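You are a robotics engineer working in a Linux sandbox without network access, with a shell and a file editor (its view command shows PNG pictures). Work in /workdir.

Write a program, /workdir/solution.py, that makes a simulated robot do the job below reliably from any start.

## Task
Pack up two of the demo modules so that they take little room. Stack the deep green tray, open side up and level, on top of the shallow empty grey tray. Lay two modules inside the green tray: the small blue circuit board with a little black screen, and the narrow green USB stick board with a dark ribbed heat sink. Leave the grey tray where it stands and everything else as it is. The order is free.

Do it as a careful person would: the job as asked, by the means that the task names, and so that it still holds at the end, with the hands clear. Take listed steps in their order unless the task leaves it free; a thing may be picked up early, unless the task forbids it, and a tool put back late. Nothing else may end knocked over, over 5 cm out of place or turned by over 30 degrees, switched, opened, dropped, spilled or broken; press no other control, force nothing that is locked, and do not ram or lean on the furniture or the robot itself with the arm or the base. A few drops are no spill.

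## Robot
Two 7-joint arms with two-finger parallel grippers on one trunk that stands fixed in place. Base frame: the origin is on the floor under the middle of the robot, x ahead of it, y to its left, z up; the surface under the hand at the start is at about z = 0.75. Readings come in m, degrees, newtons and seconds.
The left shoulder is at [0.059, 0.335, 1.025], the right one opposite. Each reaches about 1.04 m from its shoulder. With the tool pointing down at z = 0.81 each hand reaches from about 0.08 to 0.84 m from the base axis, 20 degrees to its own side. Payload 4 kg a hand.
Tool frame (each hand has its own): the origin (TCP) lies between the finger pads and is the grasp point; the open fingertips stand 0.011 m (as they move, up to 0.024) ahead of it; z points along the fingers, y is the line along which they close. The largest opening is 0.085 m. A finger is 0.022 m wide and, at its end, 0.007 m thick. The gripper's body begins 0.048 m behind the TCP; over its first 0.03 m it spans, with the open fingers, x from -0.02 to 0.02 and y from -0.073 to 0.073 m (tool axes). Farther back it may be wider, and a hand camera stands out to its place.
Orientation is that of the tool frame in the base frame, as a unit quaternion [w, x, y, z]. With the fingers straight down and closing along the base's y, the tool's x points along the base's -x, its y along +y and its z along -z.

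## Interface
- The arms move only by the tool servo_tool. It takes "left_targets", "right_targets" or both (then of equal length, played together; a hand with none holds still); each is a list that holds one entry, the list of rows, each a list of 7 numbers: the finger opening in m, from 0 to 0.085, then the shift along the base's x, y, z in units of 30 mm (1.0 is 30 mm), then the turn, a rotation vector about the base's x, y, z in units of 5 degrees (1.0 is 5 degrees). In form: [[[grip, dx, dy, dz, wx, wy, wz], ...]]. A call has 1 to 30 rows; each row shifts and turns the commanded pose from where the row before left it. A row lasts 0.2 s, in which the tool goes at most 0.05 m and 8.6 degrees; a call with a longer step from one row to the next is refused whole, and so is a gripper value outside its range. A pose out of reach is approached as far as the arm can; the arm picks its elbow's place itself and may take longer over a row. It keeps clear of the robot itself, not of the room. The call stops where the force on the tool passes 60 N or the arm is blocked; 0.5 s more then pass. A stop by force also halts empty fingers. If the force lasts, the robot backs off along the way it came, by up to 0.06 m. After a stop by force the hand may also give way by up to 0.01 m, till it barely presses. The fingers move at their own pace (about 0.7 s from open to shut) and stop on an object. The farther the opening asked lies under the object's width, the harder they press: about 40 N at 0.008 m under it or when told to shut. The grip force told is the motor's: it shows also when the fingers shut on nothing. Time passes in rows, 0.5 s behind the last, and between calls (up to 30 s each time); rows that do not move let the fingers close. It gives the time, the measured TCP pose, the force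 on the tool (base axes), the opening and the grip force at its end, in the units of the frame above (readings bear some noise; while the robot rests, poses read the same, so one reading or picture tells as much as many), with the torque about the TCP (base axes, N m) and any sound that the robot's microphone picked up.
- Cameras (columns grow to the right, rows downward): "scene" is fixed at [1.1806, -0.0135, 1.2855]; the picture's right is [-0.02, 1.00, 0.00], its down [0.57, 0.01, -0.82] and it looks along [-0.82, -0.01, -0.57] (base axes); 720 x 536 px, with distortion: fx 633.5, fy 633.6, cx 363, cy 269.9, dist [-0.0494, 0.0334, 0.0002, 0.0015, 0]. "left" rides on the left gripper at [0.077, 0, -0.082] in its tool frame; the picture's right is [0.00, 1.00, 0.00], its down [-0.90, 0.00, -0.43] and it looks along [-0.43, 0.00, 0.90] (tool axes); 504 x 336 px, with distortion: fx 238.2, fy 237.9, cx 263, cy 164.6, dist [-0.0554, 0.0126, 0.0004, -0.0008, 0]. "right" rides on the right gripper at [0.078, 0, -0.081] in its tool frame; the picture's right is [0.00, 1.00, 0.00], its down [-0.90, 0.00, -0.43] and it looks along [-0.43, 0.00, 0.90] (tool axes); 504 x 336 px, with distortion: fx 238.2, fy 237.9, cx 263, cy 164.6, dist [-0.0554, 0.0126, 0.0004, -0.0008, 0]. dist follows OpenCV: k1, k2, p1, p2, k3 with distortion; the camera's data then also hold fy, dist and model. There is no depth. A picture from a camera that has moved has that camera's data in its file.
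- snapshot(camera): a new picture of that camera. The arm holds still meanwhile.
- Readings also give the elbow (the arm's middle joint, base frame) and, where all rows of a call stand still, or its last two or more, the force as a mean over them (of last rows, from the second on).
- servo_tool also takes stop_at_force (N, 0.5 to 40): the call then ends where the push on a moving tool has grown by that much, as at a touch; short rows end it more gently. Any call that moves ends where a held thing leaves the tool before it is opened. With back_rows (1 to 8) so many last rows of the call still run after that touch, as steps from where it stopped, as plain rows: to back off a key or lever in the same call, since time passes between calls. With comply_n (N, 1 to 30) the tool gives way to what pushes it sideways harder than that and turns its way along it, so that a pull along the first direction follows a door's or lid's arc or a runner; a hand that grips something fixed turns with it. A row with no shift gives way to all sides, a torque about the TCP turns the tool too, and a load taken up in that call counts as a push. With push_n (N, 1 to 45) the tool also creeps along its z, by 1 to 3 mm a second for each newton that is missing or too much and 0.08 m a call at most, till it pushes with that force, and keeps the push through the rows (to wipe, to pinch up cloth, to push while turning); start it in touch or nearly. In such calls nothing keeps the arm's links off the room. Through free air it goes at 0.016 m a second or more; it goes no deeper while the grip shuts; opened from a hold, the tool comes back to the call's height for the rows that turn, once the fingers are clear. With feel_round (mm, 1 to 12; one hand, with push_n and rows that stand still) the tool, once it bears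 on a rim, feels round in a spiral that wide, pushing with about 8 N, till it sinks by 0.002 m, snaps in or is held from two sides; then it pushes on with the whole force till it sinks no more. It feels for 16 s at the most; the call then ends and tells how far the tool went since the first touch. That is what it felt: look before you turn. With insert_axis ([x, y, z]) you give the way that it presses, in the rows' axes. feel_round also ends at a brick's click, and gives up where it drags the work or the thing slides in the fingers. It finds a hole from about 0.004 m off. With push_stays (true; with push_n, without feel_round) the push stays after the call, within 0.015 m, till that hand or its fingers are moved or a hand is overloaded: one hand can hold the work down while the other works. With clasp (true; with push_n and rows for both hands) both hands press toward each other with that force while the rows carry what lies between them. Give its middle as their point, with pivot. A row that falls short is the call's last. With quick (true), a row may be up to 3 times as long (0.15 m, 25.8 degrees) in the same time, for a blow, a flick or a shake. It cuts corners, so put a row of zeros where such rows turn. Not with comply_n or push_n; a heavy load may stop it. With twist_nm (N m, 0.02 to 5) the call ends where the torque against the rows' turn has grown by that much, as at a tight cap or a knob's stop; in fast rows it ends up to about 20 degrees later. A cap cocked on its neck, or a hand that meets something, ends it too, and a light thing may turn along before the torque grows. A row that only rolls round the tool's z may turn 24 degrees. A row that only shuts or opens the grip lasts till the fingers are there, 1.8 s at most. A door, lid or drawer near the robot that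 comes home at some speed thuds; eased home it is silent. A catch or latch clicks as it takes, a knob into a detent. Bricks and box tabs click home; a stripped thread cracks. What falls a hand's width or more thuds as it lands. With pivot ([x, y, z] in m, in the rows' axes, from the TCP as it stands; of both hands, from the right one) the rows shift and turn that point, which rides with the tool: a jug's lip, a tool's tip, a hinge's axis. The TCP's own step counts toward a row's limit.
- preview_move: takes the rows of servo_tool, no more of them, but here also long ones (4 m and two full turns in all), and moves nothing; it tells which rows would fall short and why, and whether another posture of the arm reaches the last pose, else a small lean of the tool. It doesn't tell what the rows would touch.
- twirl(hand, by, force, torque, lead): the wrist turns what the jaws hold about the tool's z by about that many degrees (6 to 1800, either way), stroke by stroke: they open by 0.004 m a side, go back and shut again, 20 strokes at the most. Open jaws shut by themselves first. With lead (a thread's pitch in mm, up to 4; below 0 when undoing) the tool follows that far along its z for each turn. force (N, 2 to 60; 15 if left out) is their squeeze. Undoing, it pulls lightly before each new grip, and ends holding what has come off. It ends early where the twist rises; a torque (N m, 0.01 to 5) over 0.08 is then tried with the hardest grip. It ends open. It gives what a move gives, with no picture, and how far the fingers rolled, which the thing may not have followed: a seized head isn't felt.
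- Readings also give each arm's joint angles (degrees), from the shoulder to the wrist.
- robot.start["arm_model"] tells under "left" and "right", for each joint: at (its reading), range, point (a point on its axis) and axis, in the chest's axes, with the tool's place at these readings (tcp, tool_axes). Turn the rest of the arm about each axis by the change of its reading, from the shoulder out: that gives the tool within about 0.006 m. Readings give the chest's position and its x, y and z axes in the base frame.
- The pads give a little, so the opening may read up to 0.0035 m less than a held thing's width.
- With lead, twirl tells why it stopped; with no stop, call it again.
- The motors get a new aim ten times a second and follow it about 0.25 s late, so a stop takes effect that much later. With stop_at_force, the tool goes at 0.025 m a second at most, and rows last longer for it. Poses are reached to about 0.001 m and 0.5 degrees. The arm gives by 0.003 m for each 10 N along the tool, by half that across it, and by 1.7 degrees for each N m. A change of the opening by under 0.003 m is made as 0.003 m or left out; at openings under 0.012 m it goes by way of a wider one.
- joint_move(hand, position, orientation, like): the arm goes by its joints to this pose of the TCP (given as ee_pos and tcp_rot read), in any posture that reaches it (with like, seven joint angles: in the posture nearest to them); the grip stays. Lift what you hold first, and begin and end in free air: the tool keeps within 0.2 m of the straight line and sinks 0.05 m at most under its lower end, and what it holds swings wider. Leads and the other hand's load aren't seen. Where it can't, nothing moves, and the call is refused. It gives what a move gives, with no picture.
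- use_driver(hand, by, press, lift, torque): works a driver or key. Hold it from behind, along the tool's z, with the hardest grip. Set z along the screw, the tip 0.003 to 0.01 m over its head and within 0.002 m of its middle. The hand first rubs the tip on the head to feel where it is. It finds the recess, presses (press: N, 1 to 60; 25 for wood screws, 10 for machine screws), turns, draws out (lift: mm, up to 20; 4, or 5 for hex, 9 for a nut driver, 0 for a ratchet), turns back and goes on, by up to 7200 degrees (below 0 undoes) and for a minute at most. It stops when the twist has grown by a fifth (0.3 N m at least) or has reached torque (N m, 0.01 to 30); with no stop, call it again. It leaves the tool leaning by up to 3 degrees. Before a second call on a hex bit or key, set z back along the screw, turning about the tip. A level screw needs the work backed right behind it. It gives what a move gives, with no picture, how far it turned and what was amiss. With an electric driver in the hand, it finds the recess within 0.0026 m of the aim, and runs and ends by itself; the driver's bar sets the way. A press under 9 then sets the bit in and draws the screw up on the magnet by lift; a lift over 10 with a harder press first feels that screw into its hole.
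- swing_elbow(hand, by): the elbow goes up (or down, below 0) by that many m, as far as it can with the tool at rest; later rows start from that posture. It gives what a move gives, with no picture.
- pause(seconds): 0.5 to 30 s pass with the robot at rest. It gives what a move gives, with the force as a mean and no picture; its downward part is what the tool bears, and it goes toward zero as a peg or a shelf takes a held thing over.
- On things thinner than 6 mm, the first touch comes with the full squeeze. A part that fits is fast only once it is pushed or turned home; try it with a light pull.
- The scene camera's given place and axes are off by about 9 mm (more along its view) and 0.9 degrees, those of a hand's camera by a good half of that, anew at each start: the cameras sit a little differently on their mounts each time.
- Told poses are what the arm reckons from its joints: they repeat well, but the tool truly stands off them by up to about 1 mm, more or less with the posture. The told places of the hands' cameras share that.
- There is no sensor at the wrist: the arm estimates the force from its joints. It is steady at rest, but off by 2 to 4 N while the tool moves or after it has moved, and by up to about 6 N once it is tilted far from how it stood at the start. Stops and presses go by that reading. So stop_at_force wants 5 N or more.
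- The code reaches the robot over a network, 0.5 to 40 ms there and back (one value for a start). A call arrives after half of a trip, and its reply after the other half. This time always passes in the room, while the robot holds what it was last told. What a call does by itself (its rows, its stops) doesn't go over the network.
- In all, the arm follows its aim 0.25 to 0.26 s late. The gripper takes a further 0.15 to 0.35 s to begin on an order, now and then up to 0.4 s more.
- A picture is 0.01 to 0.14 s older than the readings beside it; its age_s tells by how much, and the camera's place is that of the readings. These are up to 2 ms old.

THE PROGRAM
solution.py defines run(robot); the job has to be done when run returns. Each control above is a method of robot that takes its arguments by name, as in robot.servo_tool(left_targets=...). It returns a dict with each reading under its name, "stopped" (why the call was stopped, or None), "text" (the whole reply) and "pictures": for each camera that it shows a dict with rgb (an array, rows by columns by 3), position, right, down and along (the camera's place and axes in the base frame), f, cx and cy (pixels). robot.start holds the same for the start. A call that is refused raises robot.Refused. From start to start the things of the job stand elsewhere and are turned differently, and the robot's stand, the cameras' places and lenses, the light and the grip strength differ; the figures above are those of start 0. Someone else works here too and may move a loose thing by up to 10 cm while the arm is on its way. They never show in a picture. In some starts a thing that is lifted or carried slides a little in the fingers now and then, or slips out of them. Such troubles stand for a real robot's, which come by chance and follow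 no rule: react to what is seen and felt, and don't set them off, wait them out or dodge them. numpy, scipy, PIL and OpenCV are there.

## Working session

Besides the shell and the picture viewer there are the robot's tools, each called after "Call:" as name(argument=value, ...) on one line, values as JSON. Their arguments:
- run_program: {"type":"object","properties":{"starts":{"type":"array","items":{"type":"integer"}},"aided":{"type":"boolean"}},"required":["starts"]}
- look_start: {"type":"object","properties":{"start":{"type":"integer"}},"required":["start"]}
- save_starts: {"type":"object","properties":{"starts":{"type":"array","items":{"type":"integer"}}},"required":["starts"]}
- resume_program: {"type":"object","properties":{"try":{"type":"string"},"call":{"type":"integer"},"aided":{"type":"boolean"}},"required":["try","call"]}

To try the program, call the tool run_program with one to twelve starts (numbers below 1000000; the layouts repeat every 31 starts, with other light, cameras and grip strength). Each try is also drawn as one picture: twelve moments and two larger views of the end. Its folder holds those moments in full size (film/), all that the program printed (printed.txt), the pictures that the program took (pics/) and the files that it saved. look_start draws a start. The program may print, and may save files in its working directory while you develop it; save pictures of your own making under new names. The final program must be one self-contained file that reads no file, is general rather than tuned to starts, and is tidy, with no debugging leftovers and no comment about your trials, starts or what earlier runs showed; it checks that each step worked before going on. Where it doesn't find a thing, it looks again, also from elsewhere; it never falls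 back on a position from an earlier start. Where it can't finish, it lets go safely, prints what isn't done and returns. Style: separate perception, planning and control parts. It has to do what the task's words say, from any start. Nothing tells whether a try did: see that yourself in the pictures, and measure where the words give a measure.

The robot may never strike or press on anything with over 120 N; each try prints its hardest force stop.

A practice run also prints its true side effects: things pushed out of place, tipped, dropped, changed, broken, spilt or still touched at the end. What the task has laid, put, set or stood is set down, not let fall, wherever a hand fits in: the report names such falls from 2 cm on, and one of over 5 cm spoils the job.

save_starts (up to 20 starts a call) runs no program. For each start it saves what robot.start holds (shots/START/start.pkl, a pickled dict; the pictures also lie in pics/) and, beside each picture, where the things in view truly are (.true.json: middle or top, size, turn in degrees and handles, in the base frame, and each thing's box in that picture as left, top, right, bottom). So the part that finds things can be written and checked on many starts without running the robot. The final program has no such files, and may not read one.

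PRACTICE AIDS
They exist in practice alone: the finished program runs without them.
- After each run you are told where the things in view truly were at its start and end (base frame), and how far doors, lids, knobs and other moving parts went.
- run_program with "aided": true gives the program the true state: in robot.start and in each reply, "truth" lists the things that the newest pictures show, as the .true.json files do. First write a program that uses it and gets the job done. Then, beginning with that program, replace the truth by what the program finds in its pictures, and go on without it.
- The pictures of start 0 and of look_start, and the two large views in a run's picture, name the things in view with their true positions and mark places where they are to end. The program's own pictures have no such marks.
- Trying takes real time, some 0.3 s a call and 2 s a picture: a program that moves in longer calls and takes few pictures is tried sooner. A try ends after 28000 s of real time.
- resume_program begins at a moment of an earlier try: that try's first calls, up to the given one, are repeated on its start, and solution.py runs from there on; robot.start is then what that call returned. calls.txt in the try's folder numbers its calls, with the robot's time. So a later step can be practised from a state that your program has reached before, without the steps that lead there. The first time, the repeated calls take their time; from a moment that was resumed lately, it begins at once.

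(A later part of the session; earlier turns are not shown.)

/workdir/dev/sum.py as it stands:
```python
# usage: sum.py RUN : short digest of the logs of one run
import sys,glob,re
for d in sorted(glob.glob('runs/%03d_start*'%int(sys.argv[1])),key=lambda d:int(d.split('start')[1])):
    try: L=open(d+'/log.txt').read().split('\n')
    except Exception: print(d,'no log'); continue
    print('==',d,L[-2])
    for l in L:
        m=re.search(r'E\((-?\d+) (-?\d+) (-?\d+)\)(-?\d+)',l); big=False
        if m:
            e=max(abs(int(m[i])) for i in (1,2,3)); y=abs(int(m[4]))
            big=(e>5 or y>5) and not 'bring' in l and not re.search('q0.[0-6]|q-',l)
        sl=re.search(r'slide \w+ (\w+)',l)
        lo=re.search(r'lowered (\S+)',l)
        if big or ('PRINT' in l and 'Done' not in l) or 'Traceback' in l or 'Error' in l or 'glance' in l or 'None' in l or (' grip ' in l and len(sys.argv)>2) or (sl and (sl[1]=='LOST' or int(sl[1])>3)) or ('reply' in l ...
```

```bash
cd /workdir && wc -l src/*.py && python3 dev/sum.py 17 g | head -300
```

```text
  101 src/a_base.py
  103 src/b_things.py
  292 src/c_percep.py
  151 src/d_stereo.py
  344 src/e_plan.py
  123 src/f_control.py
  468 src/g_job.py
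 1582 total
== runs/017_start1 392 569.0 END pics 153
 28  46.5  grip right (859 -66 779) h16 t30 w29 o47 sq0 gap20 
 47  69.2 PRINT Setback: STAGED drop of board.
 59  76.3    measure 6 board q0.93 s0.98 (678 -23 760) y-125 l180 E(-1 -2 -2)180 T176
 59  76.3    measure 6 board q0.93 s0.98 (678 -23 760) y-125 l180 E(-1 -2 -2)180 T176
 59  76.3    measure 6 stick q0.77 s0.78 (668 152 758) y89 l0 E(-1 -6 0)-1 T90
 59  76.3    measure 6 stick q0.77 s0.78 (668 152 758) y89 l0 E(-1 -6 0)-1 T90
 71  96.6  grip right (678 -23 782) h55 t0 w29 o47 sq0 gap6 [23s]
 82 131.0    fit close board q0.75 s0.80 d10 (682 -23 760) y64 l180 E(3 -2 -2)10 T176
104 149.0    measure 6 stick q0.77 s0.78 (667 152 758) y89 l0 E(-2 -6 0)-1 T90
104 149.0    measure 6 stick q0.77 s0.78 (667 152 758) y89 l0 E(-2 -6 0)-1 T90
116 161.4  grip right (643 -32 780) h315 t-25 w66 o85 sq7 gap10 [53s]
124 199.9    fit confirm board q0.90 s0.87 d2 (640 -27 760) y62 l180 E(-2 -0 -2)8 T176
127 206.3    fit close board q0.88 s0.82 d7 (640 -27 760) y62 l180 E(-1 0 -2)8 T176
129 207.6    slide board 0 (639 -27 770) y62 l180 E(-2 -0 -2)8 T176
131 211.9    slide board LOST (639 -29 785) y56 l105 E(1 -1 -2)-1 T105
149 227.7    measure 6 stick q0.77 s0.78 (667 152 758) y89 l0 E(-2 -6 0)-1 T90
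149 227.7    measure 6 stick q0.77 s0.78 (667 152 758) y89 l0 E(-2 -6 0)-1 T90
151 238.6    measure 1 board q0.73 s0.83 (638 -31 766) y-125 l90 E(0 -4 0)180 T97
161 245.0  grip right (639 -32 778) h-35 t-10 w66 o85 sq0 gap12 [35s]
174 291.0    slide board 0 (641 -29 776) y-122 l90 E(3 -2 0)-177 T96
176 295.2    slide board 0 (660 -45 776) y-124 l30 E(1 -0 3)-178 T36
194 311.0    measure 6 board q0.83 s0.97 (659 -46 760) y-123 l0 E(-0 -1 0)-179 T0
194 311.0    measure 6 stick q0.77 s0.78 (667 152 758) y89 l0 E(-2 -6 0)-1 T90
194 311.0    measure 6 stick q0.77 s0.78 (667 152 758) y89 l0 E(-2 -6 0)-1 T90
209 334.7  grip left (672 139 777) h270 t0 w26 o44 sq0 gap20 
228 367.9 PRINT Setback: STAGED drop of stick.
240 375.5    measure 6 stick q0.73 s0.79 (599 119 759) y172 l180 E(0 -2 1)-179 T90
242 387.9    measure 1 stick q0.83 s0.88 (600 120 759) y171 l180 E(1 -1 1)-180 T90
252 394.2    measure 6 stick q0.80 s0.88 (600 120 759) y172 l180 E(1 -1 1)-179 T90
252 394.2    measure 6 stick q0.80 s0.88 (600 120 759) y172 l180 E(1 -1 1)-179 T90
252 394.2    measure 6 stick q0.80 s0.88 (600 120 759) y172 l180 E(1 -1 1)-179 T90
252 394.2    measure 6 stick q0.80 s0.88 (600 120 759) y172 l180 E(1 -1 1)-179 T90
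252 394.2  grip left (611 119 778) h347 t5 w26 o46 sq5 gap9 [9s]
255 412.6    fit confirm stick q0.87 s0.86 d0 (600 120 759) y172 l180 E(1 -1 1)-179 T90
257 414.0    fit confirm stick q0.83 s0.85 d1 (600 120 759) y172 l180 E(1 -1 1)-179 T90
260 417.0    fit confirm stick q0.84 s0.85 d0 (601 120 759) y172 l180 E(2 -1 1)-179 T90
263 419.2    fit close stick q0.79 s0.78 d3 (600 122 759) y169 l180 E(2 -0 1)-178 T90
265 422.6    slide stick 1 (601 121 794) y167 l180 E(3 -2 0)180 T90
267 428.7    slide stick 1 (619 -21 795) y-124 l179 E(3 2 0)179 T90
285 446.5    measure 6 stick q0.93 s0.87 (617 -25 761) y-124 l180 E(2 -2 1)-179 T90
298 465.8  grip right (705 -69 781) h56 t0 w3 o25 sq0 gap9 
317 489.5 PRINT Setback: STAGED drop of green.
319 492.9    measure 1 green q0.97 s0.70 (614 -258 764) y66 l0 E(-2 -3 -8)1 T5
329 499.1    measure 6 stick q0.92 s0.87 (588 -259 770) y-114 l180 E(-1 -3 1)180 T95
329 499.1  grip right (644 -191 782) h-25 t0 w3 o25 sq18 gap12 
340 512.7    fit close green q0.87 s0.33 d5 (612 -257 765) y65 l0 E(-3 1 -8)-1 T4
346 519.9 PRINT Setback: there is no clear way for the green tray.
348 521.8    measure 1 green q0.96 s0.77 (613 -261 764) y67 l0 E(-1 -3 -8)1 T6
358 527.7    measure 6 stick q0.92 s0.87 (586 -261 769) y-114 l180 E(-1 -2 0)-180 T96
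358 527.7  grip right (545 -230 789) h66 t0 w3 o25 sq1 gap12 
391 562.2    measure 6 stick q0.92 s0.87 (574 -362 773) y-110 l180 E(-1 -2 1)-180 T90
== runs/017_start2 793 1298.4 END pics 336
 31  54.0  grip left (836 105 778) h-71 t40 w29 o49 sq4 gap20 
 50  78.8 PRINT Setback: STAGED drop of board.
 63  93.4    measure 6 board q0.76 s0.96 (670 -19 765) y122 l167 E(-1 -1 5)-180 T176
 63  93.4    measure 6 board q0.76 s0.96 (670 -19 765) y122 l167 E(-1 -1 5)-180 T176
 75 112.7  grip right (672 -17 777) h27 t50 w66 o85 sq3 gap9 [25s]
 94 162.1 PRINT Setback: STAGED drop of board.
106 170.4    measure 6 board q0.74 s0.85 (606 -60 766) y121 l90 E(1 -0 -1)-179 T90
106 170.4    measure 6 board q0.74 s0.85 (606 -60 766) y121 l90 E(1 -0 -1)-179 T90
118 190.0    measure 6 board q0.74 s0.84 (606 -60 766) y121 l90 E(1 0 -1)-179 T90
118 190.0    measure 6 board q0.74 s0.84 (606 -60 766) y121 l90 E(1 0 -1)-179 T90
118 190.0  grip right (608 -59 779) h31 t-15 w66 o85 sq0 gap11 [16s]
164 269.3  grip left (670 241 777) h270 t0 w26 o44 sq0 gap20 [34s]
183 327.4 PRINT Setback: STAGED drop of stick.
287 534.0 PRINT Setback: the USB stick board is nowhere to be seen.
311 569.0  grip right (605 -148 781) h28 t0 w3 o25 sq0 gap15 
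322 581.9  route None 
328 588.7 PRINT Setback: there is no clear way for the green tray.
352 615.5  grip right (534 -21 783) h28 t10 w3 o25 sq0 gap9 
363 629.3  route None 
369 635.9 PRINT Setback: there is no clear way for the green tray.
393 662.6  grip right (506 -121 781) h297 t0 w3 o25 sq0 gap20 
404 675.7  route None 
410 682.6 PRINT Setback: there is no clear way for the green tray.
434 711.7  grip right (633 -54 781) h-62 t0 w3 o25 sq0 gap19 
445 724.9  route None 
451 731.4 PRINT Setback: there is no clear way for the green tray.
475 762.1  grip right (598 -155 783) h27 t15 w3 o25 sq0 gap14 
486 775.1  route None 
492 781.7 PRINT Setback: there is no clear way for the green tray.
516 809.3  grip right (504 -125 781) h118 t0 w3 o25 sq0 gap20 
527 824.4  route None 
533 830.8 PRINT Setback: there is no clear way for the green tray.
557 860.6  grip right (528 -28 784) h28 t25 w3 o25 sq0 gap16 
568 873.9  route None 
574 880.4 PRINT Setback: there is no clear way for the green tray.
677 1071.1 PRINT Setback: the USB stick board is nowhere to be seen.
780 1269.4 PRINT Setback: the USB stick board is nowhere to be seen.
793 1298.4 PRINT Not done: the USB stick board is not in the green tray.
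793 1298.4 PRINT Not done: the green tray is not on the grey tray.
== runs/017_start4 449 597.3 END pics 184
 28  47.0  grip left (818 136 779) h2 t15 w29 o49 sq3 gap20 
 47  70.3 PRINT Setback: STAGED drop of board.
 61  90.4    measure 1 board q0.80 s0.97 (626 32 760) y-174 l0 E(-4 -1 -13)1 T25
 71  97.6  grip left (630 31 790) h5 t0 w29 o47 sq1 gap6 
116 142.6  grip left (670 140 777) h270 t0 w26 o44 sq0 gap20 
135 168.7 PRINT Setback: STAGED drop of stick.
149 183.1    measure 1 stick q0.95 s0.85 (618 77 760) y97 l0 E(-1 3 -22)2 T126
159 189.7    measure 6 stick q0.77 s0.71 (602 88 785) y2 l63 E(-17 14 3)-93 T126
159 189.7    measure 6 stick q0.73 s0.75 (635 92 788) y-169 l47 E(16 18 6)96 T126
159 189.7    measure 6 stick q0.77 s0.71 (602 88 785) y1 l63 E(-17 14 3)-94 T126
159 189.7    measure 6 stick q0.70 s0.76 (635 92 791) y-171 l44 E(16 18 9)94 T126
159 189.7    measure 6 stick q0.74 s0.75 (635 92 787) y-169 l48 E(16 18 5)96 T126
159 189.7  grip left (583 87 803) h6 t30 w27 o47 sq22 gap8 [8s]
162 216.8    fit confirm stick q0.73 s0.66 d3 (602 89 785) y-1 l63 E(-17 15 3)-96 T126
172 226.6 PRINT Setback: the fingers didn't close well on the USB stick board.
184 233.9    measure 6 stick q0.80 s0.76 (600 87 789) y1 l50 E(-19 13 7)-94 T126
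184 233.9    measure 6 stick q0.80 s0.77 (600 87 788) y0 l48 E(-19 13 6)-95 T126
186 242.3    measure 1 stick q0.95 s0.84 (618 77 760) y97 l0 E(-1 3 -22)2 T126
196 248.8    measure 6 stick q0.81 s0.73 (602 88 787) y-1 l52 E(-17 14 5)-96 T126
196 248.8    measure 6 stick q0.81 s0.73 (602 88 787) y-0 l52 E(-17 14 5)-95 T126
196 248.8    measure 6 stick q0.70 s0.76 (635 92 789) y-170 l44 E(16 18 7)95 T126
196 248.8    measure 6 stick q0.80 s0.71 (602 88 786) y0 l58 E(-17 14 4)-95 T126
196 248.8  grip left (587 89 803) h-5 t10 w29 o49 sq24 gap7 [27s]
199 281.0    fit confirm stick q0.79 s0.68 d1 (602 89 787) y-1 l52 E(-17 15 5)-96 T126
201 282.4    fit confirm stick q0.75 s0.68 d1 (602 88 787) y-3 l52 E(-17 14 5)-98 T126
204 285.3    fit confirm stick q0.70 s0.67 d2 (602 89 787) y-4 l52 E(-17 15 5)-99 T126
209 290.7 PRINT Setback: the fingers didn't close well on the USB stick board.
221 297.9    measure 6 stick q0.79 s0.77 (600 87 790) y1 l49 E(-19 13 8)-94 T126
221 297.9    measure 6 stick q0.79 s0.77 (600 87 790) y0 l48 E(-19 13 8)-95 T126
223 306.5    measure 1 stick q0.95 s0.85 (618 77 760) y97 l0 E(-1 3 -22)2 T126
233 313.2  grip left (619 72 797) h275 t35 w26 o37 sq0 gap1 [14s]
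250 345.2 PRINT Setback: the USB stick board slipped out of the fingers.
264 359.6    measure 1 stick q0.89 s0.84 (634 76 760) y69 l0 E(0 4 -24)2 T128
274 365.7  grip None [12s]
274 365.7 PRINT Setback: no hand can get at the USB stick board.
289 401.4  calibrate 2 False (0 0 0) 
291 403.3  calibrate 3 False (0 0 0) 
305 413.6  grip right (591 -73 781) h5 t0 w3 o25 sq0 gap20 
316 426.7  route 2 level 74 to (658 -338 793) h312 t0 
318 428.7  route 2 level 74 to (658 -338 795) h312 t0 
324 436.9 PRINT Setback: STAGED drop of green.
326 440.0    measure 1 green q0.91 s0.82 (673 -194 764) y59 l0 E(0 -0 -8)0 T5
336 446.4  grip right (637 -257 793) h330 t0 w3 o25 sq6 gap10 
347 466.4    fit close green q0.75 s0.52 d19 (664 -208 776) y59 l6 E(-7 -10 4)-0 T5
347 466.4  route 3 level 62 to (671 -356 793) h-33 t-6 
349 468.2    slide green 0 (672 -191 834) y59 l6 E(0 7 3)0 T5
355 477.4 PRINT Setback: there is no clear way for the green tray.
367 485.2  grip right (609 -160 781) h58 t0 w3 o25 sq15 gap20 
378 499.2    fit close green q0.92 s0.43 d3 (670 -196 764) y58 l2 E(-2 1 -9)-1 T4
378 499.2  route 3 level 71 to (644 -270 796) h74 t2 
380 501.2    slide green 9 (669 -196 831) y58 l4 E(-2 1 -10)-2 T2
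380 501.2  route 3 level 71 to (644 -271 802) h74 t4 
382 504.9    slide green 8 (712 -290 836) y72 l1 E(-2 1 -9)-2 T3
402 538.6    measure 1 stick q0.92 s0.82 (780 -251 758) y55 l0 E(3 -9 -33)-6 T118
412 545.0  grip None [6s]
412 545.0 PRINT Setback: no hand can get at the USB stick board.
426 568.9    measure 1 stick q0.96 s0.85 (778 -240 773) y61 l0 E(1 2 -18)0 T118
436 575.2  grip None [6s]
436 575.2 PRINT Setback: no hand can get at the USB stick board.
449 597.3 PRINT Not done: the USB stick board is not in the green tray.
== runs/017_start5 470 760.1 END pics 187
 28  48.5  grip left (850 211 779) h345 t20 w29 o47 sq0 gap20 
 47  72.9 PRINT Setback: STAGED drop of board.
 59  80.5    measure 6 stick q0.71 s0.75 (667 253 764) y92 l8 E(-2 -5 6)2 T90
 59  80.5    measure 6 stick q0.71 s0.75 (667 253 764) y92 l8 E(-2 -5 6)2 T90
 61  88.2    measure 1 board q0.94 s0.97 (674 45 758) y173 l0 E(2 0 -14)-1 T28
 71  95.2  grip left (672 45 792) h354 t0 w29 o47 sq0 gap13 
 90 115.4 PRINT Setback: STAGED drop of board.
104 130.5    measure 1 board q0.93 s0.96 (671 24 758) y175 l0 E(2 1 -14)-1 T29
114 137.8  grip left (669 24 792) h357 t0 w29 o47 sq0 gap12 
133 158.8 PRINT Setback: the blue board slipped out of the fingers.
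145 166.5    measure 6 board q0.80 s0.95 (583 -105 758) y-6 l180 E(0 2 -2)-178 T176
145 166.5    measure 6 board q0.80 s0.95 (583 -105 758) y-6 l180 E(0 2 -2)-178 T176
145 166.5    measure 6 board q0.80 s0.95 (583 -105 758) y-6 l180 E(0 2 -2)-178 T176
150 192.5    measure 1 board q0.88 s0.97 (585 -107 758) y-8 l180 E(2 0 -2)180 T176
160 199.2    measure 6 board q0.83 s0.97 (585 -106 758) y-8 l180 E(2 1 -2)180 T176
160 199.2    measure 6 board q0.83 s0.97 (585 -106 758) y-8 l180 E(2 1 -2)180 T176
160 199.2    measure 6 board q0.83 s0.97 (585 -106 758) y-8 l180 E(2 1 -2)180 T176
160 199.2    measure 6 board q0.83 s0.97 (585 -106 758) y-8 l180 E(2 1 -2)180 T176
160 199.2    measure 6 board q0.83 s0.97 (585 -106 758) y-8 l180 E(2 1 -2)180 T176
160 199.2  grip right (586 -104 778) h82 t-25 w66 o85 sq0 gap9 [32s]
163 232.9    fit confirm board q0.88 s0.90 d4 (584 -107 758) y-5 l180 E(1 -0 -2)-177 T176
165 234.4    fit confirm board q0.90 s0.88 d2 (584 -108 758) y-4 l180 E(1 -1 -2)-176 T176
168 237.4    fit confirm board q0.84 s0.86 d2 (584 -109 758) y-0 l180 E(1 -2 -2)-172 T176
171 243.7    fit close board q0.83 s0.83 d0 (584 -109 758) y0 l180 E(0 -2 -2)-172 T176
171 243.7  route 3 level 43 to (566 5 778) h441 t50 
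173 247.0    slide board 0 (585 -109 801) y0 l179 E(1 -2 -3)-172 T176
173 247.0  route 3 level 43 to (566 5 778) h441 t50 
175 253.9    slide board LOST (569 23 812) y-8 l105 E(1 1 -2)178 T105
193 270.6    measure 6 board q0.92 s0.97 (574 32 760) y-10 l180 E(4 1 -2)-179 T176
195 276.6    measure 1 board q0.93 s0.97 (574 31 760) y-10 l180 E(4 0 -2)-179 T176
205 283.9    measure 6 board q0.92 s0.97 (574 32 760) y-11 l180 E(4 1 -2)180 T176
205 283.9  grip left (573 29 780) h259 t-25 w66 o85 sq0 gap12 [55s]
209 323.2    fit confirm board q0.77 s0.90 d6 (571 34 760) y-14 l180 E(1 3 -2)177 T176
211 324.6    fit confirm board q0.74 s0.87 d2 (571 35 760) y-16 l180 E(1 4 -2)175 T176
214 327.6    fit confirm board q0.77 s0.85 d4 (570 37 760) y-18 l180 E(-0 6 -2)173 T176
217 333.9    fit close board q0.74 s0.80 d7 (566 41 760) y-23 l180 E(-2 9 -4)166 T172
219 335.2    slide board 0 (570 38 771) y-18 l180 E(2 6 -4)171 T172
221 339.5    slide board LOST (569 25 781) y-8 l105 E(-1 -2 -6)-174 T106
239 355.2    measure 6 board q0.73 s0.84 (573 31 767) y-11 l90 E(2 1 -0)180 T90
239 355.2    measure 6 board q0.74 s0.84 (572 31 766) y-11 l90 E(1 1 -1)180 T90
239 355.2    measure 6 board q0.73 s0.84 (572 31 766) y-11 l90 E(1 1 -1)180 T90
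251 377.7    measure 6 board q0.73 s0.84 (572 31 766) y-11 l90 E(1 1 -1)-180 T90
251 377.7    measure 6 board q0.73 s0.84 (572 31 766) y-11 l90 E(1 1 -1)180 T90
251 377.7  grip left (572 29 779) h259 t-15 w66 o85 sq0 gap12 [40s]
296 457.4  grip left (670 242 777) h270 t0 w26 o44 sq0 gap20 [33s]
313 506.2 PRINT Setback: there is no clear way for the USB stick board.
337 535.3  grip left (668 242 777) h90 t0 w26 o44 sq0 gap20 [33s]
356 592.8 PRINT Setback: STAGED drop of stick.
368 600.6    measure 6 stick q0.92 s0.87 (605 60 760) y23 l180 E(0 1 0)180 T90
368 600.6    measure 6 stick q0.92 s0.87 (605 60 760) y23 l180 E(0 1 0)180 T90
368 600.6    measure 6 stick q0.88 s0.83 (605 61 763) y23 l153 E(-0 2 3)-180 T90
381 631.2  grip right (557 -48 781) h352 t0 w3 o25 sq0 gap20 
400 654.0 PRINT Setback: STAGED drop of green.
402 656.1    measure 1 green q0.94 s0.71 (550 -133 764) y26 l0 E(4 -1 -9)0 T7
426 701.6    measure 1 green q0.85 s0.89 (551 -132 764) y27 l0 E(5 -0 -9)1 T7
436 708.3    measure 6 stick q0.86 s0.87 (561 -82 772) y57 l180 E(3 0 6)180 T88
436 708.3    measure 6 stick q0.86 s0.87 (561 -82 772) y57 l180 E(3 0 6)180 T88
436 708.3  grip right (580 -197 800) h26 t0 w3 o25 sq17 gap18 
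469 752.5    measure 6 stick q0.91 s0.87 (569 -164 773) y73 l180 E(3 -0 1)-179 T90
== runs/017_start6 275 339.4 END pics 113
 28  45.5  grip left (862 108 778) h297 t40 w29 o54 sq11 gap20 
 47  68.4 PRINT Setback: STAGED drop of board.
 61  82.8    measure 1 board q0.90 s0.98 (741 88 760) y126 l0 E(-1 2 -24)1 T0
 71  89.9  grip left (741 91 807) h305 t15 w29 o47 sq0 gap13 [7s]
116 142.3  grip left (721 242 777) h270 t0 w26 o44 sq0 gap20 
135 167.2 PRINT Setback: STAGED drop of stick.
147 175.1    measure 6 stick q0.94 s0.83 (679 170 780) y72 l30 E(2 2 0)7 T116
149 184.2    measure 1 stick q0.94 s0.77 (680 170 780) y72 l30 E(3 2 0)7 T116
149 184.2    measure 1 stick q0.93 s0.83 (679 173 760) y74 l0 E(2 5 -20)9 T116
159 190.6    measure 6 stick q0.94 s0.83 (679 170 780) y72 l30 E(2 2 0)7 T116
159 190.6  grip left (668 137 789) h67 t50 w29 o42 sq9 gap2 [14s]
162 211.1    fit confirm stick q0.92 s0.81 d2 (678 171 780) y72 l30 E(1 3 0)7 T116
164 212.5    fit confirm stick q0.80 s0.81 d0 (678 171 780) y72 l30 E(1 3 0)7 T116
167 215.3    fit confirm stick q0.80 s0.79 d1 (679 172 780) y72 l30 E(2 4 0)7 T116
172 219.6    slide stick 0 (676 173 803) y67 l27 E(-2 7 -1)1 T125
174 226.0    slide stick 2 (639 86 787) y-52 l0 E(6 2 -0)1 T97
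207 262.8  grip right (600 43 781) h308 t0 w3 o25 sq0 gap15 
226 284.9 PRINT Setback: STAGED drop of green.
228 288.2    measure 1 green q0.96 s0.70 (645 -133 764) y51 l0 E(-0 -2 -7)0 T6
238 294.4  grip None 
238 294.4 PRINT Setback: no hand can get at the green tray.
250 307.0  grip None 
250 307.0 PRINT Setback: no hand can get at the green tray.
262 319.2  grip None 
262 319.2 PRINT Setback: no hand can get at the green tray.
275 339.4 PRINT Not done: the green tray is not on the grey tray.
== runs/017_start7 336 458.0 END pics 135
 31  53.6  grip left (779 119 778) h357 t10 w29 o47 sq0 gap20 
 48  73.5 PRINT Setback: stopped in row 10 (left hand): the held thing left the tool; the commanded pose is now the measured one.
 60  80.7    measure 6 board q0.81 s0.93 (702 53 774) y10 l26 E(2 1 2)-179 T28
 60  80.7    measure 6 board q0.80 s0.93 (702 53 774) y10 l26 E(2 1 2)-179 T28
 62 101.3    measure 1 board q0.93 s0.96 (704 55 758) y-172 l0 E(4 3 -14)-1 T28
 72 108.3  grip left (703 54 793) h10 t0 w29 o47 sq1 gap12 
 91 128.4 PRINT Setback: STAGED drop of board.
105 142.8    measure 1 board q0.93 s0.96 (705 57 758) y-175 l0 E(5 3 -14)-2 T28
115 150.3  grip left (703 56 790) h7 t0 w29 o47 sq0 gap14 
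134 170.3 PRINT Setback: the blue board slipped out of the fingers.
146 177.8    measure 6 board q0.82 s0.94 (703 53 771) y8 l26 E(3 2 -1)-179 T28
146 177.8    measure 6 board q0.82 s0.94 (703 53 771) y8 l26 E(3 2 -1)-179 T28
146 177.8    measure 6 board q0.82 s0.94 (703 53 771) y8 l27 E(3 2 -1)-179 T28
146 177.8    measure 6 stick q0.76 s0.75 (625 221 749) y90 l15 E(6 13 -9)0 T90
148 199.0    measure 1 board q0.93 s0.96 (705 55 758) y-174 l0 E(5 4 -14)-1 T28
158 205.4  grip left (703 54 790) h7 t0 w29 o47 sq0 gap14 
203 250.5  grip left (622 193 777) h85 t0 w26 o46 sq6 gap20 
222 278.8 PRINT Setback: STAGED drop of stick.
236 304.6    measure 1 stick q0.91 s0.84 (637 90 760) y2 l0 E(8 2 -12)0 T108
246 311.2  grip None [11s]
246 311.2 PRINT Setback: no hand can get at the USB stick board.
271 371.1  grip right (613 -42 781) h7 t0 w3 o25 sq0 gap11 
290 392.4 PRINT Setback: STAGED drop of green.
292 394.9    measure 1 green q0.90 s0.86 (548 -93 764) y-2 l0 E(2 -0 -8)1 T5
302 401.2    measure 6 stick q0.74 s0.87 (529 -31 776) y165 l165 E(-50 9 -4)175 T111
302 401.2  grip right (543 -167 795) h357 t0 w3 o25 sq5 gap20 
305 415.4    fit confirm green q0.80 s0.81 d6 (545 -99 775) y-3 l5 E(-1 -6 3)0 T5
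307 416.7    fit confirm green q0.75 s0.74 d1 (545 -99 775) y-2 l5 E(-1 -6 3)1 T5
335 440.9    measure 6 stick q0.72 s0.87 (628 -77 781) y159 l166 E(-56 34 9)-169 T90
335 440.9    measure 6 stick q0.70 s0.87 (626 -76 781) y159 l166 E(-58 35 9)-169 T90
335 440.9    measure 6 stick q0.72 s0.77 (704 -106 777) y-19 l131 E(20 5 5)13 T90
```

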